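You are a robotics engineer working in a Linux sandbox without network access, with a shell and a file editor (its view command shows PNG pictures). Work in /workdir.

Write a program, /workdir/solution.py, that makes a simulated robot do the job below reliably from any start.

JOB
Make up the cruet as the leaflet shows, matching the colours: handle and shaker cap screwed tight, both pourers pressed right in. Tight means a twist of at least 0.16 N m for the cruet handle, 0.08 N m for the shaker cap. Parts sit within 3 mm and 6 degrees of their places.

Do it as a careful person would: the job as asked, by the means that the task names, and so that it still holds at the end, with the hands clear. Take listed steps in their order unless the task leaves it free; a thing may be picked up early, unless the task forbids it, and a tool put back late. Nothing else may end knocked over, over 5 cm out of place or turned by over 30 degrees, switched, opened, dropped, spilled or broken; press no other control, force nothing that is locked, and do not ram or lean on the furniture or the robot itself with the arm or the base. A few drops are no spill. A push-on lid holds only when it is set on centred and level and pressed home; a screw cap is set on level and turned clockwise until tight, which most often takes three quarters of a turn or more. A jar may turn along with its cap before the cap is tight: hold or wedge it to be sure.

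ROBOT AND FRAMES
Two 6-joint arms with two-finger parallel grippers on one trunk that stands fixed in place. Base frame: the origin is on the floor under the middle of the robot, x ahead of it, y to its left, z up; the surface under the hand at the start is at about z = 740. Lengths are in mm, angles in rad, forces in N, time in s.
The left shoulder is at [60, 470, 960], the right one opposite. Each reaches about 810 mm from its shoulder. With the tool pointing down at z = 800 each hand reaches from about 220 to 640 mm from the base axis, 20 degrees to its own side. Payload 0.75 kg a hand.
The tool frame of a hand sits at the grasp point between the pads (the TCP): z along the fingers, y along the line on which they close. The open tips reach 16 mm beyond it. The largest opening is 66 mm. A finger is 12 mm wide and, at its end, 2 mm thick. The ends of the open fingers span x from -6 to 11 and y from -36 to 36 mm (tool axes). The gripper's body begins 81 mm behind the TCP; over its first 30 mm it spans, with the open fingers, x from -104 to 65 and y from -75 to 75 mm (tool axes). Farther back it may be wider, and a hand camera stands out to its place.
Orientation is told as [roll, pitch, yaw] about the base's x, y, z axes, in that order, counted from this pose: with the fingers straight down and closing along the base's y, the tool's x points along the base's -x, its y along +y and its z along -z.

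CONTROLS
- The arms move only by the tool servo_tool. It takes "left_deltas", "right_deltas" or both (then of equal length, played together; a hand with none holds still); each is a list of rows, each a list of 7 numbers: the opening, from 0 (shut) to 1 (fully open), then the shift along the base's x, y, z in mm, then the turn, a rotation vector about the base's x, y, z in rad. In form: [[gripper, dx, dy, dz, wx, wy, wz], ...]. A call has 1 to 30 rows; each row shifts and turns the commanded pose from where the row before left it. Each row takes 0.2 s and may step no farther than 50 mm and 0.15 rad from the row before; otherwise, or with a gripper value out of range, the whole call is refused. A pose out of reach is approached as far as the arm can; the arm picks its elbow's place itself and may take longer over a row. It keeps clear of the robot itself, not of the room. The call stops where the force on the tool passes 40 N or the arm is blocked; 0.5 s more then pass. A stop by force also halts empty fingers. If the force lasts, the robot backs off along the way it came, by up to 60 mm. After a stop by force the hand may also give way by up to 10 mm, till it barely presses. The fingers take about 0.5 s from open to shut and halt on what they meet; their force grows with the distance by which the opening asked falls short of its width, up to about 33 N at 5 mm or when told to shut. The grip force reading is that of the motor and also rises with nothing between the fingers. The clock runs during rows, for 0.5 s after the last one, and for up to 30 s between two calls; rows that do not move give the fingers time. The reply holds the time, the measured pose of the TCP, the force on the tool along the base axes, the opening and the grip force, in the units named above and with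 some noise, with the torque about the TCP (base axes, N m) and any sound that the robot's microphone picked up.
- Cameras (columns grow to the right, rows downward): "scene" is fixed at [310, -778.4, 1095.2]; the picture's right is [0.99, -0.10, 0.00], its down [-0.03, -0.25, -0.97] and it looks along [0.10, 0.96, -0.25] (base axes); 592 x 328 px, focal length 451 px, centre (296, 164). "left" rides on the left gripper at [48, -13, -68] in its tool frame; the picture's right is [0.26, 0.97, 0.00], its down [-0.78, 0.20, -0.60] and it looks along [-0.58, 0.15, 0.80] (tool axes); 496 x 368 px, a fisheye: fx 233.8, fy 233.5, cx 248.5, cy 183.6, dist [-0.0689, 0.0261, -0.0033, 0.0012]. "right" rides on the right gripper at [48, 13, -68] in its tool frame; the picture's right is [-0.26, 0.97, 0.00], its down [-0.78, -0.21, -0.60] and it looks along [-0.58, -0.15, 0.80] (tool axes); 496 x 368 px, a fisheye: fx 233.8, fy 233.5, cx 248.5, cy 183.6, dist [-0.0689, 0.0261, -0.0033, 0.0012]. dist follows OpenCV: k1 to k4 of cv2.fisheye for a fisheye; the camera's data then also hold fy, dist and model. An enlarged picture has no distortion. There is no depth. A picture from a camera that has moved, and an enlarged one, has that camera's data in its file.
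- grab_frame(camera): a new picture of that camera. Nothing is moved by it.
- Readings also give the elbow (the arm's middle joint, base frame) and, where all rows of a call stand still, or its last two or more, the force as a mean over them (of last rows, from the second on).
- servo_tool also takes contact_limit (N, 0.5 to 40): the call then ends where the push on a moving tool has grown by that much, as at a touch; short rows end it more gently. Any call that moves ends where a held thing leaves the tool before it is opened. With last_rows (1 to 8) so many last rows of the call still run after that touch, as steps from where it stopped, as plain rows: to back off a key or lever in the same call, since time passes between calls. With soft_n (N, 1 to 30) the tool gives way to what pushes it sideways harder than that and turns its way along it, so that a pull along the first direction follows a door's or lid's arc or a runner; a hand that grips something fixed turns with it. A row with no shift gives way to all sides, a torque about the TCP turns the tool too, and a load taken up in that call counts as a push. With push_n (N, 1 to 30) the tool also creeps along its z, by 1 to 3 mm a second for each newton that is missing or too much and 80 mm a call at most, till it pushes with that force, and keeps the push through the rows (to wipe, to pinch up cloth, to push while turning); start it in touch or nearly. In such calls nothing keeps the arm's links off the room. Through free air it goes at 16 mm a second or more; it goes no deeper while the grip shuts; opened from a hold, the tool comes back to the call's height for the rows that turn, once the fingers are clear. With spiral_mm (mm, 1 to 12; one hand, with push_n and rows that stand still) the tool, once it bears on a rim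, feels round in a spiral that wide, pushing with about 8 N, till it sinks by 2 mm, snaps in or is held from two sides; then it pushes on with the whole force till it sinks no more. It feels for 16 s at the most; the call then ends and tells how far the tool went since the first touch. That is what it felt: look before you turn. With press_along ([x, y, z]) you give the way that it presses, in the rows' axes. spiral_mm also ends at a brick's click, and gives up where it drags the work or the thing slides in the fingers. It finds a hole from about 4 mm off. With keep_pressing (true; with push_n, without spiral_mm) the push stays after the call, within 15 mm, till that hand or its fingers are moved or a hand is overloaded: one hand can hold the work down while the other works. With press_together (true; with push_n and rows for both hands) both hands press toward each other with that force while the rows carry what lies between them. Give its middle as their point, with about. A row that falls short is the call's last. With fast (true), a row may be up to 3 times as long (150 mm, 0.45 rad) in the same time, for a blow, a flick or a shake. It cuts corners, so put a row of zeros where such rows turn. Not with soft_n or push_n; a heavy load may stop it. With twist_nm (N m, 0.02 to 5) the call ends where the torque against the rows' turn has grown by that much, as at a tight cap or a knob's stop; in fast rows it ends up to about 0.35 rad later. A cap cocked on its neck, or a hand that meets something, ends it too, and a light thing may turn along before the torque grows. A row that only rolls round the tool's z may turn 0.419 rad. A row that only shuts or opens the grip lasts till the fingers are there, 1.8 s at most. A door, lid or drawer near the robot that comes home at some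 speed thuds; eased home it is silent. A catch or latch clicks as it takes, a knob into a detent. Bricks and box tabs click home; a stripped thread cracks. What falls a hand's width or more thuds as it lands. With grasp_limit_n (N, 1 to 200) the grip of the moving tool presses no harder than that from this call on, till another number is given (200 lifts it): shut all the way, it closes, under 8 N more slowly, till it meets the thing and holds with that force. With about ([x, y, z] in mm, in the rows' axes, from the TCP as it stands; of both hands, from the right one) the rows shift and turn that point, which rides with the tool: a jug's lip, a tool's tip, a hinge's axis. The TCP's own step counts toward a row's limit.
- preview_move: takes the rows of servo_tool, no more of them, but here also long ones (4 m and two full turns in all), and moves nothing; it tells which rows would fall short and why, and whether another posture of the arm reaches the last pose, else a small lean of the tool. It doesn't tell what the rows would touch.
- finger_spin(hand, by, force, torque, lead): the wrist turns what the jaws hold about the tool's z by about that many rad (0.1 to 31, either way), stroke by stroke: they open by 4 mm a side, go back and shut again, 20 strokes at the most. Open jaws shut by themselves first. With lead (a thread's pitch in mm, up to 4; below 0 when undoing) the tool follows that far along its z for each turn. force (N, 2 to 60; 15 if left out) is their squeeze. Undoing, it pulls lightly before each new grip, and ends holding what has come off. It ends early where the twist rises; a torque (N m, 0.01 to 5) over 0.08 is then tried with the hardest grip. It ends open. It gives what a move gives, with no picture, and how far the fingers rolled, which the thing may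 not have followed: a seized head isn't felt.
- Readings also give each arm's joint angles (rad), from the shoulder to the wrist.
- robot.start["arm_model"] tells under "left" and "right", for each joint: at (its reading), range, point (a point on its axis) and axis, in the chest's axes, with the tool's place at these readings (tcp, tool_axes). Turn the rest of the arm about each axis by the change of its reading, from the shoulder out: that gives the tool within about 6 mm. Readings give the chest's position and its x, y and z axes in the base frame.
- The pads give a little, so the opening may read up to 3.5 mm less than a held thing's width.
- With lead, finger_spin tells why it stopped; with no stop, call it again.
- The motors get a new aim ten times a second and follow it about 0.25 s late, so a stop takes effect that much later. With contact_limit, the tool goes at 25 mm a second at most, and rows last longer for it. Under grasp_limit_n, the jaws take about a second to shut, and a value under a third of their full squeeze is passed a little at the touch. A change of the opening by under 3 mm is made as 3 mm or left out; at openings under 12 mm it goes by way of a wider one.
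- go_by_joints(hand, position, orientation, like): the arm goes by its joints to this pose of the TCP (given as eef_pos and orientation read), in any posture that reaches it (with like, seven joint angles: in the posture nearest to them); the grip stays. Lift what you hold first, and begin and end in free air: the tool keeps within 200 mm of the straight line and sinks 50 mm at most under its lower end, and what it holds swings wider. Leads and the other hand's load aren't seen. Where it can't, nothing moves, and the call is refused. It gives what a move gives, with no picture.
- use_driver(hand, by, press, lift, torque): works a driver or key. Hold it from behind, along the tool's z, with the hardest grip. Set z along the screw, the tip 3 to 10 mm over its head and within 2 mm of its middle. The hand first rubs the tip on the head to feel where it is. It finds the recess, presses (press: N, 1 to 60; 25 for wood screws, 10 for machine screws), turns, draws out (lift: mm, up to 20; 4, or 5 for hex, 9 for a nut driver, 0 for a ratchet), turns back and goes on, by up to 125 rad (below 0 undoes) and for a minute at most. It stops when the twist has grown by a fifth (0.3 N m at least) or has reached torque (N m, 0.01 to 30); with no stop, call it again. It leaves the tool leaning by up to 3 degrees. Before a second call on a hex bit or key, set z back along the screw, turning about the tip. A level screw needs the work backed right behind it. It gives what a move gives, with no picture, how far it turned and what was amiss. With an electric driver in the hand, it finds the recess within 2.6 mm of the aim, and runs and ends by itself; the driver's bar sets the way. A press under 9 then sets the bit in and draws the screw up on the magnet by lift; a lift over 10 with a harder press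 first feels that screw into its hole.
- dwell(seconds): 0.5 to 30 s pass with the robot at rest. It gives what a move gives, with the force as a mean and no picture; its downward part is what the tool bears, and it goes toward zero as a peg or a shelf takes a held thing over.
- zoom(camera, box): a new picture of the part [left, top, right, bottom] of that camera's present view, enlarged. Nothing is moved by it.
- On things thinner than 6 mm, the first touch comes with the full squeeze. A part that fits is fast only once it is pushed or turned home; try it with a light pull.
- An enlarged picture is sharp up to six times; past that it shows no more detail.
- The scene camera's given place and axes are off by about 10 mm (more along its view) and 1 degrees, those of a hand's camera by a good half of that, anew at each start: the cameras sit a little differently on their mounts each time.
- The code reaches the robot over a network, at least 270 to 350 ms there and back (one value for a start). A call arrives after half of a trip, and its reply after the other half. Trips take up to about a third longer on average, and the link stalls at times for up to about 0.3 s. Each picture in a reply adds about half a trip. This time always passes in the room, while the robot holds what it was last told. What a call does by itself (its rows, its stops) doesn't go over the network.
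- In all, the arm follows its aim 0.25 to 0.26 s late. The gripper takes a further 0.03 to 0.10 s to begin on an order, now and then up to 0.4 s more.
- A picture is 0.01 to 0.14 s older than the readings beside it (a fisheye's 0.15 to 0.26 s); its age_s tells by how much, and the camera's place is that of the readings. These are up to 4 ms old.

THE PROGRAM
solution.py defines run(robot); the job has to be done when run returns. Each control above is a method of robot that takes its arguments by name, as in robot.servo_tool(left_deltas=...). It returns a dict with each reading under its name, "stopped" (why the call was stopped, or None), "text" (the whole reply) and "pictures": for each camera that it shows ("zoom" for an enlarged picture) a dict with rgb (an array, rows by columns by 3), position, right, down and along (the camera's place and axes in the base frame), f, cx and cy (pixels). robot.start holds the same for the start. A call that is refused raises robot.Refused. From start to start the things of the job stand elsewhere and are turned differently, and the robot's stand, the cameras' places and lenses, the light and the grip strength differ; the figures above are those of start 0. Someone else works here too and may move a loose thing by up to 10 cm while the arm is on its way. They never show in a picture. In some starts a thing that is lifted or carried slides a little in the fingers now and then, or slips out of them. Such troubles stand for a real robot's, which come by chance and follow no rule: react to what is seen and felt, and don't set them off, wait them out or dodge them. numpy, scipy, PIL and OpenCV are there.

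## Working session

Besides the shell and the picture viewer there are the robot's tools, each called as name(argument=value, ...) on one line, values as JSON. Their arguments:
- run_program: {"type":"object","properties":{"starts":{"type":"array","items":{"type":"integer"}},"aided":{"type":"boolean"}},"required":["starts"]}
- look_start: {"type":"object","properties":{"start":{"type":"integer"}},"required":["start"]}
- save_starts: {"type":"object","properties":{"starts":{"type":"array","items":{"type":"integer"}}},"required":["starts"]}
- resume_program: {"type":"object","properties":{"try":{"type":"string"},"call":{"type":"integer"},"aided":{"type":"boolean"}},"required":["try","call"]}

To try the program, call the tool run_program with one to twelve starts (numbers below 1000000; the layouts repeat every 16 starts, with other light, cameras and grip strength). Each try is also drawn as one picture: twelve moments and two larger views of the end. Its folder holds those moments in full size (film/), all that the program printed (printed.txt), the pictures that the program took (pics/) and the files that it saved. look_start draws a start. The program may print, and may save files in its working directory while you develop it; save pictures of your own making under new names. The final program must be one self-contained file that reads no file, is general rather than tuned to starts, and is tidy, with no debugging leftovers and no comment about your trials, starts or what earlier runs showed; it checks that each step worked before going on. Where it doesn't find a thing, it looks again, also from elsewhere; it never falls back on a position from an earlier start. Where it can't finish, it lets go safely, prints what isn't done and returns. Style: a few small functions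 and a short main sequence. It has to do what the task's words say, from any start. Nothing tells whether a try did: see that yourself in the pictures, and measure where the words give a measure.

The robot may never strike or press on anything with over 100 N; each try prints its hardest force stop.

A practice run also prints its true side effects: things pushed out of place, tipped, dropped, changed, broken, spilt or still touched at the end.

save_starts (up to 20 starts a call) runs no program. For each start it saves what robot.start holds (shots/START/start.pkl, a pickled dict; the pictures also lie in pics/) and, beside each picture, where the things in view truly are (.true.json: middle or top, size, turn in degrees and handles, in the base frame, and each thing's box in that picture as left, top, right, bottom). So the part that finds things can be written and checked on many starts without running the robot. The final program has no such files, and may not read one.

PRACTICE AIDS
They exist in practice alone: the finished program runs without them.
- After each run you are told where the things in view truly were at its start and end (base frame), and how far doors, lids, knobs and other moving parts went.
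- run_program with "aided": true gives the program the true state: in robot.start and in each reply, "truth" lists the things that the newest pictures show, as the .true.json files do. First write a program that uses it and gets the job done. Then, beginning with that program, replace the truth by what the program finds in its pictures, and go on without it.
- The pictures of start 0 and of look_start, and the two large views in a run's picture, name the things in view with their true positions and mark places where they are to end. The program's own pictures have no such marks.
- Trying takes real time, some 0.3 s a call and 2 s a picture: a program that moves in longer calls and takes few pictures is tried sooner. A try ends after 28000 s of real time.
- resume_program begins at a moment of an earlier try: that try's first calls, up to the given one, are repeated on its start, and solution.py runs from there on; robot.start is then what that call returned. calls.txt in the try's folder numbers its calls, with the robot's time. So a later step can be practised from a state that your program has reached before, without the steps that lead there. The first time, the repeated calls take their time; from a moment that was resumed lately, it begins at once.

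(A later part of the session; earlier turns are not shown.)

```bash
cd /workdir; cat src/c_shapes.py
```

```text
# ---------------------------------------------------------------- shapes

SPINS = about(Z, np.radians(np.arange(0, 360, 10)))  # grasps differ by their spin about a thing's axis
TILTS = np.radians(np.arange(-150, 151, 5))  # and by their tilt from it


def strew(corners, step):
    """Points along the lines between pairs of corners, and the line of each."""
    run = corners[:, 1] - corners[:, 0]
    count = np.ceil(norm(run, axis=1) / step).astype(int)
    line = np.repeat(np.arange(len(run)), count)
    share = np.concatenate([(np.arange(n) + 0.5) / n for n in count])
    return corners[line, 0] + run[line] * share[:, None], line


def ring_points(r, z, angle):
    return np.stack(np.broadcast_arrays(r * np.cos(angle), r * np.sin(angle), z), -1)


class Lathe:
    """A turned piece of one colour. Its profile of (radius, height) runs anticlockwise; no rim shows at the height `faint`."""

    def __init__(self, colour, profile, at=(0, 0, 0), stretch=1, faint=None):
        self.colour, self.profile, self.faint = colour, np.array(profile, float), faint
        self.place = shift(at) @ np.diag([stretch, 1, 1, 1])
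        sides = np.stack([self.profile, np.roll(self.profile, -1, 0)], 1)
        run = sides[:, 1] - sides[:, 0]
        self.normal = run[:, ::-1] * [1, -1] / norm(run, axis=1)[:, None]
        self.marks, self.side = strew(sides, 2.5)
        angle = np.arange(24) * np.pi / 12
        self.corners = carry(self.place, ring_points(*self.profile.T[..., None], angle).reshape(-1, 3))

        width, height = (2 * self.profile.max(0) + [100, 200]).astype(int)
        inside = cv2.fillPoly(np.zeros((height, width), np.uint8), [np.int32(2 * self.profile + [0, 100])], 1)
        self.table = (distance_transform_edt(1 - inside) - distance_transform_edt(inside) + inside) / 2

        area = self.marks[:, 0] * (self.normal[self.side] > -0.5).all(1)
        some = np.searchsorted(np.cumsum(area) / area.sum(), (np.arange(24) + 0.5) / 24)
        angle = 2.4 * np.arange(24)
        self.spots = carry(self.place, ring_points(*self.marks[some].T, angle))
        self.spot_normals = ring_points(*self.normal[self.side[some]].T, angle)

    def distance(self, points):
        p = carry(inv(self.place), points)
        where = [2 * p[..., 2] + 100, 2 * np.hypot(p[..., 0], p[..., 1])]
        return map_coordinates(self.table, where, order=1, mode="nearest")

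    def outline(self, eye):
        """Points on the rims and flanks that show as edges from the eye, and their directions."""
        e = (inv(self.place) @ np.r_[eye, 1])[:3]
        far, toward = np.hypot(*e[:2]), np.arctan2(e[1], e[0])
        (r, z), (nr, nz) = self.profile.T, self.normal.T
        angle = np.linspace(0, 2 * np.pi, int(16 + 1.2 * r.max()), endpoint=False)
        facing = np.outer(nr, far * np.cos(angle)) + (nz * (e[2] - z) - nr * r)[:, None] > 0
        sharp = (self.normal * np.roll(self.normal, 1, 0)).sum(1) < 0.6
        rim = (facing != np.roll(facing, 1, 0)) | facing & sharp[:, None]
        i, k = np.nonzero(rim & ((r > 0) & (z != self.faint))[:, None])
        points, along = [ring_points(r[i], z[i], toward + angle[k])], [ring_points(1, 0, toward + angle[k] + np.pi / 2)]
        (r, z), (nr, nz) = self.marks.T, self.normal[self.side].T
        cosine = (nr * r - nz * (e[2] - z)) / (nr * far + 1e-9)
        i = (np.abs(cosine) < 1) & (nr > 0.1)
        for angle in toward + np.outer([1, -1], np.arccos(cosine[i])):
            points.append(ring_points(r[i], z[i], angle))
            along.append(ring_points(-nz[i], nr[i], angle))
        return carry(self.place, np.vstack(points)), np.vstack(along) @ self.place[:3, :3].T


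class Hull:
    """A convex piece of one colour, with the lines that show as edges."""

    def __init__(self, colour, corners, lines):
        self.colour, self.corners, self.lines = colour, np.array(corners, float), np.array(lines, float)
        self.planes = np.unique(ConvexHull(self.corners).equations.round(5), axis=0)
        self.spots = np.linspace(0.9, -0.9, 6)[:, None, None] * (self.corners - self.corners.mean(0))
        self.spots = (self.spots + self.corners.mean(0)).reshape(-1, 3)
        self.spot_normals = 0 * self.spots

    def distance(self, points):
        return (points @ self.planes[:, :3].T + self.planes[:, 3]).max(-1)

    def outline(self, eye):
        points, line = strew(self.lines, 3)
        run = self.lines[line, 1] - self.lines[line, 0]
        return points, run / norm(run, axis=1)[:, None]


def box(colour, x, y, z):
    corners = np.array(list(itertools.product((-x / 2, x / 2), (-y / 2, y / 2), (0, z))))
    return Hull(colour, corners, [(a, b) for a, b in itertools.combinations(corners, 2) if (a != b).sum() == 1])


def turned(colour, *flank, **how):
    return Lathe(colour, [(0, flank[0][1]), *flank, (0, flank[-1][1])], **how)


def ring(colour, x, y, outer):
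    return Lathe(colour, [(outer - 3, 0), (outer, 0), (outer, 18), (outer - 2.5, 18)], (x, y, 14))


def bottle(colour):
    return [turned(colour, (24, 0), (24, 38)), turned("white", (24, 38), (24, 55)),
            turned(colour, (24, 55), (24, 68), (12.5, 88), (12.5, 106), (7.5, 106), (7, 88))]


def pourer(colour):
    return [turned("black", (7, 0), (7, 15)), turned(colour, (11.5, 15), (11.5, 26), (8.5, 28)),
            turned("steel", (3.5, 28), (3.5, 45), faint=45), turned(None, (3.5, 45), (11, 60), (10, 63))]


def fingers(gap):
    blade = [(-1, 0, 16), (8, 0, 16), (-1, 2, 16), (8, 2, 16), (-23, 6, -45), (-23, 28, -45), (20, 26, -40), (19, 6, -45)]
    root = [(-23, 6, -45), (-23, 28, -45), (20, 23, -32), (30, 29, -40), (30, 29, -55), (18, 7, -56),
            *itertools.product((-21, 21), (9, 28), [-81])]
    lines = [[(6.78, 0.08, 15.63), (0.36, -0.09, 15.34)], [(-1.52, 0.18, 14.69), (-23.08, 6.15, -45.58)],
             [(8.2, 2.19, 16.78), (18.1, 22.32, -31.14)], [(17.02, 7.47, -56.18), (6.2, 7.13, -56.26)],
             [(7.76, 4.63, -28.71), (9.43, 5.79, -38.16)]]
    return [Hull("black", *[(np.array(points) + gap / 2 * Y) * [1, side, 1] for points in piece])
            for side in (1, -1) for piece in ((blade, lines[:3]), (root, lines[3:]))]


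class Grip:
    """A waist of a thing: its height and width, how far the fingertips reach past it, how wide they open."""

    def __init__(self, height, width, past, spare):
        self.waist, self.width, self.opening = height * Z, width, width + spare
        self.pinch = np.array([3.5, 0, 16 - past])
        self.tools = SPINS @ (shift(self.waist) @ about(Y, TILTS) @ DOWN @ shift(-self.pinch))[:, None]


class Thing(Frame):
    """A rigid thing made of pieces; one with no colour only takes up room. It has no parent until it is found.

    rests: the ways it may be found, each (pose over the table, height of its clearest features, step of
    the headings to try); grips: where it may be taken, the first being the one to seat it by."""

    def __init__(self, name, pieces, rests=(), *grips):
        super().__init__()
        self.name, self.rests, self.grips = name, rests, [Grip(*grip) for grip in grips]
        self.bulk, self.pieces = pieces, [piece for piece in pieces if piece.colour]
        self.hub = grips[0][0] * Z if grips else self.hub
        corners = np.vstack([piece.corners for piece in pieces])
        self.middle = (corners.min(0) + corners.max(0)) / 2
        self.size = norm(corners - self.middle, axis=1).max()
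        self.skin = np.vstack([corners[::3]] + [piece.spots for piece in pieces])

    def centre(self):
        return carry(self.pose(), self.middle[None])[0]

    def distance(self, points):
        points = carry(inv(self.pose()), points)
        found = norm(points - self.middle, axis=-1) - self.size
        near = found < 70
        found[near] = np.min([piece.distance(points[near]) for piece in self.bulk], 0)
        return found

    def hides(self, eye, points):
        """Which of the points lie behind this thing, seen from the eye."""
        back = inv(self.pose())
        eye, points = carry(back, eye[None])[0], carry(back, points)
        length = norm(points - eye, axis=1)
        ray, hidden = (points - eye) / length[:, None], np.zeros(len(points), bool)
        for piece in self.pieces:
            middle = (piece.corners.min(0) + piece.corners.max(0)) / 2
            size, near = norm(piece.corners - middle, axis=1).max() + 2, ray @ (middle - eye)
            i = ~hidden & (norm(middle - eye) ** 2 - near ** 2 < size ** 2) & (near - size < length)
            if i.any():
                steps = np.clip(near[i, None] + np.linspace(-size, size, 50), 0, length[i, None])
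                depth = piece.distance(eye + ray[i, None] * steps[..., None]).min(1)
                hidden[i] = depth < (1 if self.name == "fingers" else -0.8)
        return hidden


class Balls:
    """An arm's room, as balls."""

    def __init__(self, centres, radii):
        self.centres, self.radii = centres, radii

    def distance(self, points):
        return (cdist(points.reshape(-1, 3), self.centres) - self.radii).min(1).reshape(points.shape[:-1])

    def hides(self, eye, points):
        rays, centres = points - eye, self.centres - eye
        share = np.clip(rays @ centres.T / (rays ** 2).sum(1)[:, None], 0, 1)
        return (norm(rays[:, None] * share[..., None] - centres, axis=2) < self.radii).any(1)


def standing(features, foot=0, step=360):
    return shift(foot * Z), features, step


def lying(foot, step, rise=0.0):
    return shift(foot * Z) @ about(Y, np.pi / 2 - rise), foot + 3, step


STAND = Thing("stand", [turned("wood", (78, 0), (80, 2.5), (80, 11.5), (79.5, 13), (77.5, 14), stretch=95 / 80),
                        ring("red", 58, 0, 28), ring("green", -58, 0, 28), ring("white", 0, -50, 22),
                        ring("black", 0, 50, 20), turned("steel", (9, 14), (9, 18), (3, 18), (3, 32))],
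              [standing(23, step=10)])
BLOCK = Thing("parts block", [box("pine", 170, 50, 23)], [standing(23, step=5)])
OIL, VINEGAR = [Thing(name, bottle(colour), [standing(75), lying(24, 10)], (100, 25, 6, 14))
                for name, colour in (("oil bottle", "green"), ("vinegar bottle", "red"))]
SHAKER = Thing("salt shaker", [turned("white", (18, 0), (18, 46), (14.7, 46), (14.7, 54), (11.3, 54), (11.3, 5), faint=5)],
               [standing(52), lying(18, 12)], (39, 36, 6, 14))
CAP = Thing("shaker cap", [turned("steel", (18.5, 0), (18.5, 12), (12, 14.5), (1, 15))], [standing(11)], (11, 37, 6, 14))
PEPPER = Thing("pepper pot", [turned("black", (16, 0), (16, 51.5), (11.5, 58))],
               [standing(52), lying(16, 12)], (44, 32, 6, 14))
HANDLE = Thing("handle", [turned("steel", (7.5, 0), (7.5, 18), (5, 23), (5, 135)),
                          turned("wood", (11, 135), (15.7, 141), (15.7, 156.5), (11, 162))],
               [standing(155, foot=5), lying(7.5, 5, rise=0.055)], (151, 31, 6, 14))
GREEN_POURER, RED_POURER = [Thing(colour + " pourer", pourer(colour), [standing(33, foot=8), lying(11.5, 12)],
                                  (22, 23, 3.5, 11), (7, 14, 4, 9), (37, 7, 4, 9)) for colour in ("green", "red")]
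THINGS = [STAND, BLOCK, OIL, VINEGAR, SHAKER, CAP, PEPPER, HANDLE, GREEN_POURER, RED_POURER]
FITTINGS = [HANDLE, GREEN_POURER, RED_POURER]
ARMS = []


def known(*but):
    return [thing for thing in THINGS if thing.parent and thing not in but]


# where each part belongs: on what, where on it, how far it sinks in, and how much of that takes a turn or a push
SEATS = {HANDLE: (STAND, (0, 0, 18), 14, 5), PEPPER: (STAND, (0, 50, 14), 18, 0),
         OIL: (STAND, (-58, 0, 14), 18, 0), VINEGAR: (STAND, (58, 0, 14), 18, 0),
         GREEN_POURER: (OIL, (0, 0, 91), 15, 6), RED_POURER: (VINEGAR, (0, 0, 91), 15, 6),
         SHAKER: (STAND, (0, -50, 14), 18, 0), CAP: (SHAKER, (0, 0, 46), 8, 3.5)}


def seat(thing):
    base, at = SEATS[thing][:2]
    return base.pose() @ shift(at)


def off_seat(thing):
    """How far the thing is beside its seat, above it, and askew."""
    T = inv(seat(thing)) @ thing.pose()
    return norm(T[:2, 3]), T[2, 3], norm(T[:2, 2])


def sunk_in(thing):
    beside, above, askew = off_seat(thing)
    return beside < 5 and abs(above) < sum(SEATS[thing][2:]) / 2 and askew < 0.25


def at_home(thing):
    _, above, askew = off_seat(thing)
    DEBUG('  off seat', thing.name, round(_, 1), round(above, 1), round(np.degrees(askew), 1))
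    return sunk_in(thing) and above < 2.7 and askew < 0.1
```

```bash
cd /workdir; cat src/d_vision.py src/e_arm.py
```

```text
# ---------------------------------------------------------------- pictures

# log(red / green), log(blue / green) and log(brightness) against the table's: mean, then spread
COLOURS = {"wood": [(0.3, -0.32, -0.35), (0.1, 0.12, 0.4)],
           "pine": [(0.27, -0.35, 0), (0.08, 0.1, 0.25)],
           "green": [(-0.2, -0.5, -0.5), (0.17, 0.2, 0.5)],
           "red": [(0.65, -0.08, -0.6), (0.22, 0.15, 0.5)],
           "black": [(0.05, -0.03, -0.9), (0.17, 0.15, 0.3)],
           "white": [(0.05, -0.05, 0.1), (0.1, 0.1, 0.4)],
           "steel": [(0.05, -0.05, 0), (0.1, 0.1, 0.6)]}
CELL = 2.0
PLAN = np.stack(np.meshgrid(np.arange(160, 720, CELL), np.arange(-400, 440, CELL), 0), -1)[:, :, 0]


def grain(image):
    """Each pixel's edge as a vector: its length tells how clear, its angle is twice the normal's."""
    dv, du = np.gradient(image, axis=(0, 1))
    uu, uv, vv = [cv2.GaussianBlur((a * b).sum(2), (0, 0), 0.8) for a, b in ((du, du), (du, dv), (dv, dv))]
    return np.dstack([uu - vv, 2 * uv]) / (uu + vv + 0.02 ** 2)[..., None]


def doubled(normals):
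    return np.stack([normals[:, 0] ** 2 - normals[:, 1] ** 2, 2 * normals[:, 0] * normals[:, 1]], -1)


def sample(image, pixels):
    p = np.float32(pixels - 0.5).reshape(-1, pixels.shape[-2], 2)
    found = cv2.remap(image, p[..., 0], p[..., 1], cv2.INTER_LINEAR, borderMode=cv2.BORDER_REPLICATE)
    return found.reshape(pixels.shape[:-1] + image.shape[2:])


def camera_pose(shot):
    axes = np.transpose([shot["right"], shot["down"], shot["along"]])
    return pose(Rotation.from_matrix(axes).as_rotvec(), shot["position"])


class Picture:
    """A picture from an arm's camera, against which things are fitted."""

    def __init__(self, arm, shot):
        self.arm, self.shot, self.q, self.fingers = arm, shot, arm.hand.q, arm.fingers.pieces
        self.T, self.screens = arm.camera.pose(), [arm.fingers, arm.other().balls()]
        rgb = shot["rgb"].astype(np.float32)
        height, width = rgb.shape[:2]
        lit = cv2.circle(np.zeros((height, width), np.uint8), (width // 2, height // 2), width // 2 - 8, 1, -1)
        self.free = np.pad(lit[3:-3, 3:-3], 3) * (1 - self.cover(arm.hand.pose(), self.fingers))

        root = np.sqrt(rgb / 255 + 0.02)
        grey = root.mean(2, keepdims=True)
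        self.tint = cv2.GaussianBlur(grey + 2.5 * (root - grey), (0, 0), 0.7)
        self.grain = grain(self.tint)

        log = np.log(cv2.GaussianBlur(rgb, (0, 0), 0.8) + 10)
        tone = np.dstack([log[..., 0] - log[..., 1], log[..., 2] - log[..., 1], log.mean(2)])
        floor = self.project(PLAN[20:-20:8, 20:-20:8] + TABLE * Z)
        self.tone = tone - np.median(sample(tone, floor)[sample(self.free, floor) > 0.5], 0)
        self.colours = {}

    def recall(self):
        """Sets the arm's readings back to those of this picture."""
        self.arm.hand.read(self.q)
        self.arm.fingers.pieces, self.T = self.fingers, self.arm.camera.pose()

    def project(self, points):
        p = (points - self.T[:3, 3]) @ self.T[:3, :3]
        r = np.hypot(p[..., 0], p[..., 1]) + 1e-9
        angle, c = np.minimum(np.arctan2(r, p[..., 2]), 1.6), self.shot
        scale = angle * np.polyval([*c["dist"][::-1], 1], angle ** 2) / r
        return p[..., :2] * scale[..., None] * [c["f"], c["fy"]] + [c["cx"], c["cy"]]

    def cover(self, T, pieces):
        """The pixels that pieces at the pose T take up."""
        mask = np.zeros(self.shot["rgb"].shape[:2], np.uint8)
        for piece in pieces:
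            corners = piece.corners[::1 + len(piece.corners) // 60]
            pixels = self.project(carry(T, np.vstack([piece.corners, *(corners[:, None] + corners) / 2])))
            cv2.fillConvexPoly(mask, cv2.convexHull(np.int32(pixels)), 1)
        return np.float32(cv2.dilate(mask, np.ones((5, 5))))

    def colour(self, name):
        if name not in self.colours:
            mean, spread = np.float32(COLOURS[name])
            self.colours[name] = np.exp(-0.5 * (((self.tone - mean) / spread) ** 2).sum(2))
        return self.colours[name]

    def flow(self, points):
        """The points' pixels, and how these move with a twist of the thing."""
        pixels = self.project(points)
        slope = np.stack([self.project(points + 0.01 * axis) - pixels for axis in (X, Y, Z)], -1) / 0.01
        return pixels, np.concatenate([slope, np.cross(points[:, None], slope)], -1)

    def in_sight(self, thing, points, screens):
        if thing is self.arm.fingers:
            return np.ones(len(points), bool)
        pixels = self.project(points)
        seen = norm(pixels - [self.shot["cx"], self.shot["cy"]], axis=1) < self.free.shape[1] / 2 - 10
        seen &= (pixels[:, 1] > 4) & (pixels[:, 1] < len(self.free) - 4)
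        for screen in self.screens + screens:
            if seen.any():
                seen[seen] = ~screen.hides(self.T[:3, 3], points[seen])
        return seen

    def outline(self, thing):
        """The thing's visible edge points, but for those seen end-on: their pixels, normals and flow."""
        T = thing.pose()
        eye = (inv(T) @ self.T[:, 3])[:3]
        points, along = map(np.vstack, zip(*[piece.outline(eye) for piece in thing.pieces]))
        points, along = carry(T, points), along @ T[:3, :3].T
        rays = points - self.T[:3, 3]
        seen = self.in_sight(thing, points, known()) & (norm(np.cross(rays, along), axis=1) > 0.3 * norm(rays, axis=1))
        pixels, flow = self.flow(points[seen])
        normals = np.einsum("kij,kj->ki", flow[..., :3], along[seen])[:, ::-1] * [1, -1]
        return pixels, normals / (norm(normals, axis=1)[:, None] + 1e-9), flow

    def edges(self, pixels, normals, reach):
        """How far along each normal the nearest strong edge lies, and how strong it is."""
        steps = np.arange(-reach - 1, reach + 1.01, 0.5)
        lines = pixels[:, None] + normals[:, None] * steps[:, None]
        tint = sum(sample(self.tint, lines + k * normals[:, None, ::-1] * [1, -1]) for k in (-1.5, 0, 1.5)) / 3
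        slope = norm(tint[:, 2:] - tint[:, :-2], axis=2)
        before, here, after, steps = slope[:, :-2], slope[:, 1:-1], slope[:, 2:], steps[2:-2]
        merit = np.sqrt(here) * (here >= after) * (here > before) * np.exp(-(steps / reach) ** 2)
        best = np.arange(len(merit)), merit.argmax(1)
        fine = 0.25 * (before - after)[best] / np.minimum((before - 2 * here + after)[best], -1e-6)
        return steps[best[1]] + np.clip(fine, -0.5, 0.5), np.clip(here[best] / 0.05, 0, 1) * (merit[best] > 0)

    def spots(self, thing):
        """Visible points on the thing's faces, by colour: pixels and flow."""
        T, found = thing.pose(), []
        for piece in thing.pieces:
            points = carry(T, piece.spots)
            points = points[((self.T[:3, 3] - points) * (piece.spot_normals @ T[:3, :3].T)).sum(1) >= 0]
            points = points[self.in_sight(thing, points, known(thing))]
            if len(points):
                found.append((self.colour(piece.colour), *self.flow(points)))
        return found

    def align(self, thing, pixels, normals, flow):
        """Brings the thing within a pixel or two of its best match among the poses that the belief allows."""
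        H = thing.sway() - self.arm.camera.sway()
        sizes, ways = np.linalg.eigh(H @ BELIEF.cov @ H.T)
        sizes = np.sqrt(np.abs(sizes) + 1e-12)
        spots = self.spots(thing)
        few = slice(None, None, 1 + len(pixels) // 150)
        best, spread = np.zeros(6), 1.3 * np.eye(6)
        for _ in range(5):
            wander = np.sqrt((np.einsum("ki,kij->kj", normals, flow @ (ways * sizes) @ spread) ** 2).sum(1).mean())
            if wander < 0.8:
                break
            tries = best + np.vstack([np.zeros(6), RANDOM.normal(size=(1500, 6))]) @ spread.T
            moves = tries @ (ways * sizes).T
            found = sample(cv2.GaussianBlur(self.grain, (0, 0), 0.5 + wander / 8),
                           pixels[few] + np.tensordot(moves, flow[few], (1, 2)))
            score = (found * doubled(normals[few])).sum(2).mean(1)
            for image, at, spot_flow in spots:
                score += 0.5 * sample(image, at + np.tensordot(moves, spot_flow, (1, 2))).mean(1) / len(spots)
            tries = tries[np.argsort(0.004 * (tries ** 2).sum(1) - score)[:25]]
            best, spread = tries[0], np.linalg.cholesky(np.cov(tries.T) + 1e-9 * np.eye(6))
        BELIEF.x = BELIEF.x + BELIEF.cov @ H.T @ ways @ (best / sizes)

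    def fit(self, thing, enough=0.4):
        """Fits the thing's outline; a good fit is taken into the belief.

        Returns the share of the outline that lies on edges, or None where too little of it is in view."""
        before, self.T = BELIEF.x.copy(), self.arm.camera.pose()
        pixels, normals, flow = self.outline(thing)
        if len(pixels) < 25:
            return None
        self.align(thing, pixels, normals, flow)
        for reach in (3, 2, 1.5):
            self.T = self.arm.camera.pose()
            pixels, normals, flow = self.outline(thing)
            if len(pixels) < 25:
                BELIEF.x = before
                return None
            A, H = np.einsum("ki,kij->kj", normals, flow), thing.sway() - self.arm.camera.sway()
            gaps, strength = self.edges(pixels, normals, reach)
            S = H @ BELIEF.cov @ H.T + self.bias(thing, A, flow, strength)
            miss, wanted = gaps, gaps + A @ H @ (BELIEF.x - before)
            for _ in range(6):
                weight = strength / (1 + (miss / (0.4 * reach)) ** 2) ** 2 * 4 / max(1, len(A) / 50)
                information = A.T @ (A * weight[:, None])
                damping = inv(np.eye(6) + information @ S)
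                pull = damping @ A.T @ (weight * wanted)
                miss = wanted - A @ S @ pull
            BELIEF.x = before + BELIEF.cov @ H.T @ pull
        along_edge = (sample(self.grain, pixels + normals * gaps[:, None]) * doubled(normals)).sum(1) > 0.2
        quality = np.mean(np.sqrt(strength) * (np.abs(miss) < 0.8) * along_edge)
        if quality < enough:
            BELIEF.x = before
        else:
            cov = BELIEF.cov - BELIEF.cov @ H.T @ damping @ information @ H @ BELIEF.cov
            BELIEF.cov = (cov + cov.T) / 2
        self.T = self.arm.camera.pose()
        return quality

    def bias(self, thing, A, flow, strength):
        """The covariance of a fit's error, as a twist: neighbouring edge points share the errors of lens and model."""
        variance = 0.3 ** 2 + 0.25 ** 2 * (flow[..., :3] ** 2).sum((1, 2)) / 2
        trust = strength / variance * 10 / max(len(A), 50)
        back = inv(twists(shift(thing.centre())))
        return inv(A.T @ (A * trust[:, None]) + back.T @ np.diag(loose(4, 4, 0.1, 0.1) ** -2.0) @ back)


# ---------------------------------------------------------------- finding things

def top_view(pictures, height, colours):
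    """The pictures laid onto the level plane at that height and averaged: grain and colours."""
    total, count = 0, 0
    for picture in pictures:
        picture.recall()
        points = PLAN + height * Z
        pixels = picture.project(points)
        weight = sample(picture.free, pixels) * (300 / norm(points - picture.T[:3, 3], axis=2)).clip(0, 1) ** 3
        maps = np.dstack([grain(sample(picture.tint, pixels))] + [sample(picture.colour(c), pixels) for c in colours])
        total, count = total + maps * weight[..., None], count + weight
    return np.float32(total / (count + 0.15)[..., None])


def template(thing, height, colours):
    """The thing's edges and colours near that height, seen from above: points and a weight for each map."""
    T, points, weights = thing.pose(), [], []
    eye = T[:3, 3] + 5000 * Z
    for piece in thing.pieces:
        rim, along = piece.outline(carry(inv(T), eye[None])[0])
        points += [rim, piece.spots]
        weights += [np.pad(-doubled(along @ T[:2, :3].T), ((0, 0), (0, len(colours)))),
                    np.tile(np.r_[0, 0, [c == piece.colour for c in colours]], (len(piece.spots), 1))]
    points, weights = carry(T, np.vstack(points)), np.vstack(weights)
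    use = (np.abs(points[:, 2] - height) < 14) & ~(thing.hides(eye, points) & weights[:, :2].any(1))
    points, weights = points[use], weights[use]
    return points, weights / np.r_[[weights[:, :2].any(1).sum()] * 2, weights[:, 2:].sum(0)].clip(1)


def guesses(thing, pictures, rest, height, step):
    """The free places where a thing that rests like this matches the top view best: (score, pose)."""
    colours = sorted({piece.colour for piece in thing.pieces} - {"steel", "white"})
    rest, height = FLOOR.pose() @ rest, FLOOR.pose()[2, 3] + height
    thing.put(FLOOR, rest, loose(0))
    maps, (points, weights) = top_view(pictures, height, colours), template(thing, height, colours)
    middle = points.mean(0) * [1, 1, 0]
    half = int(norm(points[:, :2] - middle[:2], axis=1).max() / CELL) + 2
    headings, scores = np.radians(np.arange(0, 360, step)), []
    for heading in headings:
        cells = np.round(carry(about(Z, heading), points - middle) / CELL).astype(int) + half
        kernel = np.zeros((2 * half + 1, 2 * half + 1, maps.shape[2]), np.float32)
        spun = np.c_[weights[:, :2] @ about(Z, 2 * heading)[:2, :2].T, weights[:, 2:]]
        np.add.at(kernel, (cells[:, 1], cells[:, 0]), spun)
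        match = [cv2.filter2D(maps[..., k], -1, kernel[..., k], borderType=cv2.BORDER_CONSTANT)
                 for k in range(maps.shape[2])]
        scores.append((match[0] + match[1] + 0.1).clip(0)
                      * np.prod([(m + 0.02).clip(0) ** len(colours) ** -0.5 for m in match[2:]], 0))
    best, which = np.max(scores, 0), np.argmax(scores, 0)
    peaks = np.argwhere((best == cv2.dilate(best, np.ones((11, 11)))) & (best > 0.3 * best.max()))
    found = [(best[i, j], shift(PLAN[i, j]) @ about(Z, headings[which[i, j]]) @ shift(-middle) @ rest)
             for i, j in peaks[np.argsort(-best[tuple(peaks.T)])[:25]]]
    return [(score, T) for score, T in found if possible(thing, T)]


def possible(thing, T):
    """Whether the thing could rest there: inside nothing else, and raised only in the block."""
    if T[2, 2] > 0.9 and T[2, 3] > FLOOR.pose()[2, 3] + 2:
        return BLOCK.parent and BLOCK.distance(T[None, :3, 3])[0] < 0
    return all((other.distance(carry(T, thing.skin)) < -1).mean() < 0.1 for other in known(thing))


def agreement(thing, pictures):
    """Fits the thing to the pictures; returns how well it fits."""
    qualities = []
    for picture in sorted(pictures, key=lambda picture: norm(picture.T[:3, 3] - thing.centre())):
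        picture.recall()
        qualities.append(picture.fit(thing))
    qualities = [quality for quality in qualities if quality is not None]
    return sum(qualities) / (len(qualities) + 0.15)


def find(thing, pictures):
    """Searches for the thing on its seat and all over the table; tells whether it was found."""
    def attempt(parent, T, spread, doubt=0.0):
        thing.put(parent, T, spread)
        trials.append((agreement(thing, pictures) - doubt, BELIEF.x, BELIEF.cov, parent, thing.local))
        BELIEF.x, BELIEF.cov = x.copy(), cov.copy()

    def best():
        return max(trials, key=lambda trial: trial[0])

    x, cov = BELIEF.x.copy(), BELIEF.cov.copy()
    trials = [(0.36, x, cov, None, thing.local)]
    if thing in SEATS and SEATS[thing][0].parent:
        attempt(SEATS[thing][0], shift(SEATS[thing][3] / 2 * Z) @ seat(thing), loose(1, 2.5, 0.01), doubt=0.12)
    for rest in thing.rests:
        found = guesses(thing, pictures, *rest)[:4] if best()[0] < 0.55 else []
        for score, T in found:
            if score > 0.4 * found[0][0] and best()[0] < 0.62:
                slack = 0.01 if T[2, 2] > 0.9 else 0.03
                attempt(FLOOR, T, loose(5 if known(thing) else 20, 20 * slack, slack, 3 / thing.size))
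    DEBUG('find', thing.name, [round(float(t[0]), 2) for t in trials[1:]])
    _, BELIEF.x, BELIEF.cov, thing.parent, thing.local = best()
    return thing.parent is not None

# ---------------------------------------------------------------- the arms

OPEN = 66.0
FRICTION = np.array([5, 12, 7, 2, 2, 3]) / 1000  # how far each joint trails its aim, in rad
NIMBLE = np.diag(np.array([3, 2, 2, 10, 10, 10]) / 1000) ** 2
SAG = np.array([0, 17, 10, 0, 2, 0]) / 1000
STIFFNESS = np.array([43, 265, 227, 10.4, 37, 10.4]) * 1000  # N mm per rad
BODY = np.array([*itertools.product((-10, 10), np.linspace(-62, 62, 7), [-91], [13]),
                 (-85, 10, -118, 20), (-85, -10, -118, 20), (-62, 10, -130, 17), (-62, -10, -130, 17),
                 (-35, 0, -125, 18), (56, 13, -77, 15), (35, 13, -84, 9),
                 (0, 0, -120, 27), (0, 0, -150, 32), (0, 0, -180, 38), (0, 0, -205, 38)])
FINGER = np.array([(x, 1 + 0.25 * s, 16 - s, 1 + 0.15 * s) for s in (1, 5, 10, 17, 26, 38, 52, 68, 85)
                   for x in np.linspace(-0.2 * s, 7 + 0.1 * s + 0.1 * s * (50 < s < 70), 3)])


class Arm:
    def __init__(self, robot, name, side):
        self.robot, self.name, self.side, self.reply = robot, name, side, robot.start
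        self.hand, self.signs = Hand(np.array([60, 470 * side, 960])), np.array([-side, 1, 1, -side, 1, -side])
        self.fingers = Thing("fingers", fingers(OPEN))
        self.fingers.parent, self.opening, self.grip = self.hand, OPEN, None
        self.read()
        self.mount = inv(self.hand.pose()) @ camera_pose(robot.start["pictures"][name])
        self.camera = Frame(self.hand, self.mount, loose(5, 5, 0.01, 0.01))
        self.aim, self.lean, self.load = self.hand.q - SAG, np.zeros(6), np.zeros(6)

    def other(self):
        return next(arm for arm in ARMS if arm is not self)

    def held(self):
        return next((thing for thing in THINGS if thing.parent is self.hand), None)

    def told(self, what):
        return np.array(self.reply[f"{self.name}_{what}"])

    def read(self):
        """Takes in the last readings. The tool's place refines the coarser joint readings."""
        self.hand.read(np.delete(self.told("joint angles"), 2) * self.signs)
        miss = self.told("eef_pos") - chain(self.hand.shoulder, self.hand.q)[-1][:3, 3]
        self.hand.q = self.hand.q + np.linalg.pinv(self.hand.jacobian()[:3]) @ miss
        self.gap = float(self.told("finger_gap"))
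        self.fingers.pieces = fingers(self.gap)

    def call(self, control, **arguments):
        reply = getattr(self.robot, control)(**arguments)
        for arm in ARMS:
            arm.reply = reply
            arm.read()
        return reply["stopped"]

    def picture(self):
        shot = self.robot.grab_frame(camera=self.name)["pictures"][self.name]
        self.hand.read(self.joints_for(camera_pose(shot) @ inv(self.mount)))
        return Picture(self, shot)

    def joints(self):
        return self.hand.q + self.hand.error()

    def joints_for(self, T):
        return joints_for(self.hand.shoulder, T)

    def balls(self, q=None, gap=None):
        """The room that hand and forearm take; the farther from the TCP, the more is allowed for error."""
        frames = chain(self.hand.shoulder, self.joints() if q is None else q)
        finger = FINGER + [0, (self.gap if gap is None else gap) / 2, 0, 0]
        hand = np.vstack([finger, finger * [1, -1, 1, 1], BODY * [1, -self.side, 1, 1]])
        forearm = carry(frames[2], np.outer(np.arange(0, 270, 33), Z))
        return Balls(np.concatenate([carry(frames[-1], hand[:, :3]), forearm], -2),
                     np.r_[hand[:, 3] + 0.04 * np.abs(hand[:, 2] - 16).clip(0, 150), [42] * 9])

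    def follow(self, path, push=0.0, **limits):
        """Moves through the joint angles, allowing for friction, while pushing down with that force."""
        if np.isnan(path).any():
            raise Trouble("out of reach")
        q, aims = self.joints(), [self.aim]
        for goal in path:
            lean = np.clip(self.lean + (goal - q) / 0.006, -1, 1)
            *joints, tool = chain(self.hand.shoulder, goal)
            load = [np.cross(T[:3, :3] @ axis, (T - tool)[:3, 3])[2] for T, axis in zip(joints, AXES)] / STIFFNESS * push
            aims.append(aims[-1] + goal - q + FRICTION * (lean - self.lean) + load - self.load)
            q, self.lean, self.load = goal, lean, load
        return self.send(aims[1:], **limits)

    def relax(self):
        """Takes off the push that has built up against what the tool touches."""
        self.lean, self.load = np.zeros(6), np.zeros(6)
        self.send(np.linspace(self.aim, self.hand.q - SAG, 4)[1:])

    def send(self, aims, **limits):
        poses, self.aim, rows = chain(self.hand.shoulder, np.vstack([self.aim, aims]))[-1], aims[-1], []
        for step in map(difference, poses, poses[1:]):
            count = int(max(norm(step[:3]) / 45, norm(step[3:]) / 0.14)) + 1
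            rows += [[self.opening / OPEN, *(step / count).tolist()]] * count
        for first in range(0, len(rows), 30):
            stopped = self.call("servo_tool", **{self.name + "_deltas": rows[first:first + 30]}, **limits)
            dropped = self.gap < 2.5 and self.held()
            if stopped or dropped:
                self.aim, self.lean, self.load = self.hand.q - SAG, np.zeros(6), np.zeros(6)
            if dropped:
                dropped.parent = None
                raise Trouble(f"the {dropped.name} slipped out of the fingers")
            if stopped:
                return stopped

    def line(self, T, step=12, **options):
        """Moves the tool straight to the pose."""
        here = self.hand.pose()
        way = difference(here, T)
        count = int(max(norm(way[:3]) / step, norm(way[3:]) / 0.08)) + 1
        share = np.linspace(0, 1, count + 1)[1:, None]
        poses = pose(share * way[3:], here[:3, 3] + share * way[:3]) @ shift(-here[:3, 3]) @ here
        return self.follow(self.joints_for(poses), **options)

    def glide(self, T, way, point):
        """Brings that point of the tool to its place in the pose, in short steps along the direction `way`.

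        Shoulder and elbow stick when they turn back, so side errors are mostly left to the wrist.
        Returns how far it stays short."""
        due = np.inf
        for _ in range(25):
            here = self.hand.pose() @ shift(point)
            miss = difference(here, T @ shift(point))
            short = miss[:3] @ way
            aside = miss - np.r_[short * way, 0, 0, 0]
            TRACE('    glide', round(short, 1), round(due, 1), (aside * [1, 1, 1, 1000, 1000, 1000]).round(1), self.told('contact_force'))
            if short < 0.8 or short - due > 9:
                break
            onward = np.clip(short / 3, min(short, 2), 6)
            due = min(due, short) - onward
            J = twists(shift(-here[:3, 3])) @ self.hand.screws()
            gain = NIMBLE @ J.T @ inv(J @ NIMBLE @ J.T + np.diag(loose(0.3, 0.3, 0.015, 0.015) ** 2))
            step = np.linalg.solve(J, np.r_[way * onward, 0, 0, 0]) + 0.65 * gain @ aside
            if self.follow(self.joints()[None] + step):
                raise Trouble("the hand met something")
        return short

    def jaws(self, opening, force=200):
        self.opening = float(np.clip(opening, 0, OPEN))
        rows = [[self.opening / OPEN, 0, 0, 0, 0, 0, 0]] * 2
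        self.call("servo_tool", **{self.name + "_deltas": rows}, grasp_limit_n=force)
```

```bash
cd /workdir; cat src/f_plan.py
```

```text
# ---------------------------------------------------------------- planning

PARK = np.array([0.45, -0.45, 2.05, 0, 1.55, 0])


class Room:
    """What else is about: the robot's platform, the leaflet that leans behind the parts, other work."""

    def __init__(self):
        self.rear, self.span, self.clutter = 650, (0, 0), np.full(PLAN.shape[:2], 99.0)

    def chart(self, pictures):
        """Whatever shows edges on the table and is no part of the cruet is taken as clutter."""
        total, count, points = 0, 0, PLAN + (TABLE + 15) * Z
        for picture in pictures:
            picture.recall()
            pixels = picture.project(points)
            free = picture.free * np.prod([1 - picture.cover(thing.pose(), thing.bulk) for thing in known()], 0)
            weight = sample(free, pixels) * (300 / norm(points - picture.T[:3, 3], axis=2)).clip(0, 1) ** 3
            busy = cv2.dilate(norm(grain(0.4 * picture.tint), axis=2), np.ones((7, 7)))
            total, count = total + weight * sample(busy, pixels), count + weight
        busy = np.uint8(cv2.GaussianBlur(total / (count + 0.3), (0, 0), 4) > 0.4)
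        self.clutter = CELL * distance_transform_edt(1 - cv2.morphologyEx(busy, cv2.MORPH_OPEN, np.ones((13, 13))))
        x, y, _ = np.vstack([carry(thing.pose(), thing.skin) for thing in known()]).T
        self.rear, self.span = x.max() + 25, (min(y.min(), self.span[0]), max(y.max(), self.span[1]))

    def distance(self, points):
        x, y, z = np.moveaxis(points - PLAN[0, 0], -1, 0)
        aside = map_coordinates(self.clutter, [y / CELL, x / CELL], order=1, mode="nearest")
        x = points[..., 0]
        return np.min([np.hypot((x - 195).clip(0), (z - 835).clip(0)), 0.82 * (self.rear - x) + 0.57 * (z - TABLE),
                       np.hypot(aside, (z - TABLE - 70).clip(0))], 0)


ROOM = Room()


def clearance(arm, q, gap=None, close=(), ignore=(), loaded=False):
    """How far the arm at the joint angles stays from the table and the things it may come close to, and from all else."""
    balls, held = arm.balls(q, gap), arm.held()
    points, radii = balls.centres, balls.radii
    if loaded and held:
        skin = carry(chain(arm.hand.shoulder, q)[-1] @ inv(arm.hand.pose()) @ held.pose(), held.skin)
        points, radii = np.concatenate([points, skin], -2), np.r_[radii, np.zeros(len(held.skin))]
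    near = [points[..., 2] - FLOOR.pose()[2, 3]] + [o.distance(points) for o in known(held, *ignore) if o in close]
    rest = [o.distance(points) for o in known(held, *ignore, *close) + [ROOM, arm.other().balls()]]
    return (np.min(near, 0) - radii).min(-1), (np.min(rest, 0) - radii).min(-1)


def merit(arm, poses, wanted=8, **how):
    """Rates runs of tool poses: 1 with ample reach and room, under 0 where they can't be done."""
    q = arm.joints_for(poses)
    score = np.nan_to_num(np.minimum(q - LOWEST, HIGHEST - q) / 0.25, nan=-1).min((-2, -1)).clip(-1, 1)
    score[(np.abs(np.diff(q, axis=-2)) > 1.5).any((-2, -1))] = -1
    for k in range(poses.shape[-3]):
        fine = score > 0
        if fine.any():
            near, rest = clearance(arm, q[fine, k], **how)
            score[fine] = np.min([score[fine], near / 2.5, (rest - 1.5) / wanted], 0)
    return score


def with_approach(tools):
    """Each tool pose with those that lead to it: backwards along the fingers, and straight up."""
    tools = tools[..., None, :, :]
    return np.concatenate([tools, tools @ shift(np.outer([-20, -45], Z)), shift([45 * Z]) @ tools], -3)


def rate(arm, thing, grip, tools):
    return merit(arm, with_approach(tools), gap=grip.opening, close=[BLOCK, SEATS[thing][0]], ignore=[thing])


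def ratings(thing, grip, T):
    """Each arm's rating of each tilt and spin of the grip, were the thing at that pose."""
    fine = (np.abs(TILTS) < 1.95) | (thing.size < 45)
    return np.array([rate(arm, thing, grip, T @ grip.tools) for arm in ARMS]) * fine[:, None]


def choose_grasp(grip, here, there):
    """The score, arm and tool pose on the thing that serve best to carry it, from the ratings at both ends."""
    there = there.max(2, keepdims=True)
    worst = np.minimum(here, there)
    score = np.where(worst > 0, 2 + worst + 0.1 * (here + there) - 0.6 * np.abs(TILTS)[:, None], 0)
    best = np.unravel_index(score.argmax(), score.shape)
    return score[best], ARMS[best[0]], grip.tools[best[1:]]


def free_spots(thing):
    """Places with the most room about them, well apart, on the stretch of table that has borne parts."""
    points = PLAN[::8, ::8].reshape(-1, 3) + (TABLE + 10) * Z
    points = points[(points[:, :2] > [270, ROOM.span[0]]).all(1) & (points[:, :2] < [500, ROOM.span[1] - 35]).all(1)]
    room, spots = np.min([o.distance(points) for o in known(thing) + [ROOM]], 0), []
    for k in np.argsort(-room):
        if room[k] > 45 and all(norm(points[k, :2] - spot) > 70 for spot in spots):
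            spots.append(points[k, :2])
    return spots[:10]


def stops(thing):
    """Poses to put the thing down in, each with the score of the best grasp that leads from there to its seat."""
    main, found = thing.grips[0], []
    there = ratings(thing, main, seat(thing))
    for (x, y), (rest, _, step) in itertools.product(free_spots(thing), thing.rests[thing in FITTINGS:]):
        for heading in np.radians(np.arange(0, 360, max(step, 60))):
            T = FLOOR.pose() @ shift([x, y, 0]) @ about(Z, heading) @ shift(-rest[:3, :3] @ thing.middle * [1, 1, 0]) @ rest
            if min(o.distance(carry(T, thing.skin)).min() for o in known(thing) + [ROOM]) > 15:
                found.append((choose_grasp(main, ratings(thing, main, T), there)[0], T))
    return sorted(found, key=lambda stop: -stop[0])[:20]


def choose_pick(thing, enough):
    """The arm, grip and tool pose to take the thing by, and whether it is to be put down somewhere handier first."""
    main = thing.grips[0]
    score, arm, tool = choose_grasp(main, ratings(thing, main, thing.pose()), ratings(thing, main, seat(thing)))
    plans = [(score, arm, main, tool, False)]
    DEBUG(' fetch', thing.name, score.round(2))
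    if score < enough:
        places = stops(thing)
        for grip in thing.grips:
            here = ratings(thing, grip, thing.pose())
            for second, T in places if here.max() > 0 else []:
                first, arm, tool = choose_grasp(grip, here, ratings(thing, grip, T))
                plans.append((first * second / 2.2, arm, grip, tool, True))
    score, *plan = max(plans, key=lambda plan: plan[0])
    if not score:
        raise Trouble(f"no hand can bring the {thing.name} to its place")
    return plan


def choose_stroke(thing):
    """The arm and tool pose that can turn the thing farthest clockwise with the least tilt, and how far."""
    grip = thing.grips[0]
    fine = ratings(thing, grip, thing.pose()) > 0.4
    q = np.array([arm.joints_for(thing.pose() @ grip.tools) for arm in ARMS])
    onward = fine & np.roll(fine, 1, 2) & (np.abs(q - np.roll(q, 1, 2)).max(3) < 0.45)
    length = np.cumprod([np.roll(onward, k, 2) for k in range(27)], 0).sum(0)
    score = np.log(length + 0.01) - 1.5 * np.abs(TILTS)[:, None]
    best = np.unravel_index(score.argmax(), score.shape)
    DEBUG('  stroke', ARMS[best[0]].name, np.degrees(TILTS[best[1]]).round(), best[2] * 10, length[best] * 10)
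    if not fine[best]:
        raise Trouble(f"no hand can get at the {thing.name}")
    return ARMS[best[0]], grip.tools[best[1:]], np.radians(10 * length[best])


def route(arm, goal):
    """The clearest and shortest way to the goal's joint angles, by way of raised poses."""
    def raised(q):
        T = chain(arm.hand.shoulder, q)[-1]
        inward = (arm.hand.shoulder - T[:3, 3]) * [1, 1, 0]
        lifts = [shift(up * Z + back * inward / norm(inward)) for up, back in
                 ((50, 0), (50, 50), (110, 0), (110, 60), (180, 40), (180, 120), (250, 140))]
        return [q] + [p for p in arm.joints_for(np.array(lifts) @ T) if np.abs(p - q).max() < 2 and (p > LOWEST).all()]

    def cost(a, b):
        if a is b:
            return 0
        q = np.linspace(a, b, 20)
        tips = chain(arm.hand.shoulder, q)[-1][:, :3, 3]
        needed = (at_ends - 1 + 0.2 * norm(tips[:, None] - ends, axis=2)).min(1).clip(None, 30)
        short = (needed - np.minimum(*clearance(arm, q, loaded=True))).max()
        return 1000 * max(short, 0) + norm(np.diff(tips, axis=0), axis=1).sum() + 60 * np.abs(b - a).max() + 40

    start = arm.joints()
    ends = chain(arm.hand.shoulder, np.array([start, goal]))[-1][:, :3, 3]
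    at_ends = np.minimum(*clearance(arm, np.array([start, goal]), loaded=True))
    if cost(start, goal) < 1000:
        return [start, goal]
    ups = [(cost(start, q), q) for q in raised(start) + [PARK * arm.signs]]
    downs = [(cost(q, goal), q) for q in raised(goal)]
    ways = [(up + cost(a, b) + down, [start, a, b, goal]) for up, a in ups for down, b in downs if up + down < 12000]
    total, way = min(ways, key=lambda way: way[0], default=(np.inf, None))
    DEBUG('  route', np.round(total))
    if total > 12000:
        raise Trouble("no free way for the arm")
    return way


def travel(arm, goal):
    if np.isnan(goal).any():
        raise Trouble("out of reach")
    way = route(arm, goal)
    steps = [np.linspace(a, b, int(np.abs(b - a).max() / 0.06) + 2)[1:] for a, b in zip(way, way[1:])]
    if arm.follow(np.vstack(steps)):
        raise Trouble("the arm was stopped on its way")


def park(arm):
    if np.abs(arm.joints() - PARK * arm.signs).max() > 0.1:
        travel(arm, PARK * arm.signs)


def viewpoint(arm, points, ignore, elsewhere):
    """The joint angles from which the arm's camera sees the points best, if asked from a new side; None if there are none."""
    target, camera = points.mean(0), arm.mount[:3, 3]
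    old = arm.camera.pose()[:3, 3] - target
    grid = np.array(list(itertools.product(np.radians(np.arange(0, 360, 20)), np.radians([0, 15, 30, 45]), (160, 210, 270))))
    turn = about(Z, grid[:, 0]) @ about(Y, -grid[:, 1]) @ DOWN
    poses = shift(target) @ turn @ shift(-camera - np.outer(grid[:, 2], [-0.31, 0, 0.95]))
    score, found = merit(arm, poses[:, None], wanted=35), [(-9, None)]
    for k in np.flatnonzero(score > 0.5):
        eye = carry(poses[k], camera[None])[0]
        hidden = np.any([o.hides(eye, points) for o in known(*ignore) + [arm.other().balls()]], 0)
        q = arm.joints_for(poses[k])
        novelty = elsewhere * norm(np.cross(old, eye - target)) / norm(old) / norm(eye - target)
        found.append((0.5 * score[k] - 2 * hidden.mean() - grid[k, 2] / 300 + 0.3 * grid[k, 1] + novelty
                      - 0.05 * np.abs(q - arm.joints()).max(), q))
    return max(found, key=lambda view: view[0])[1]
```

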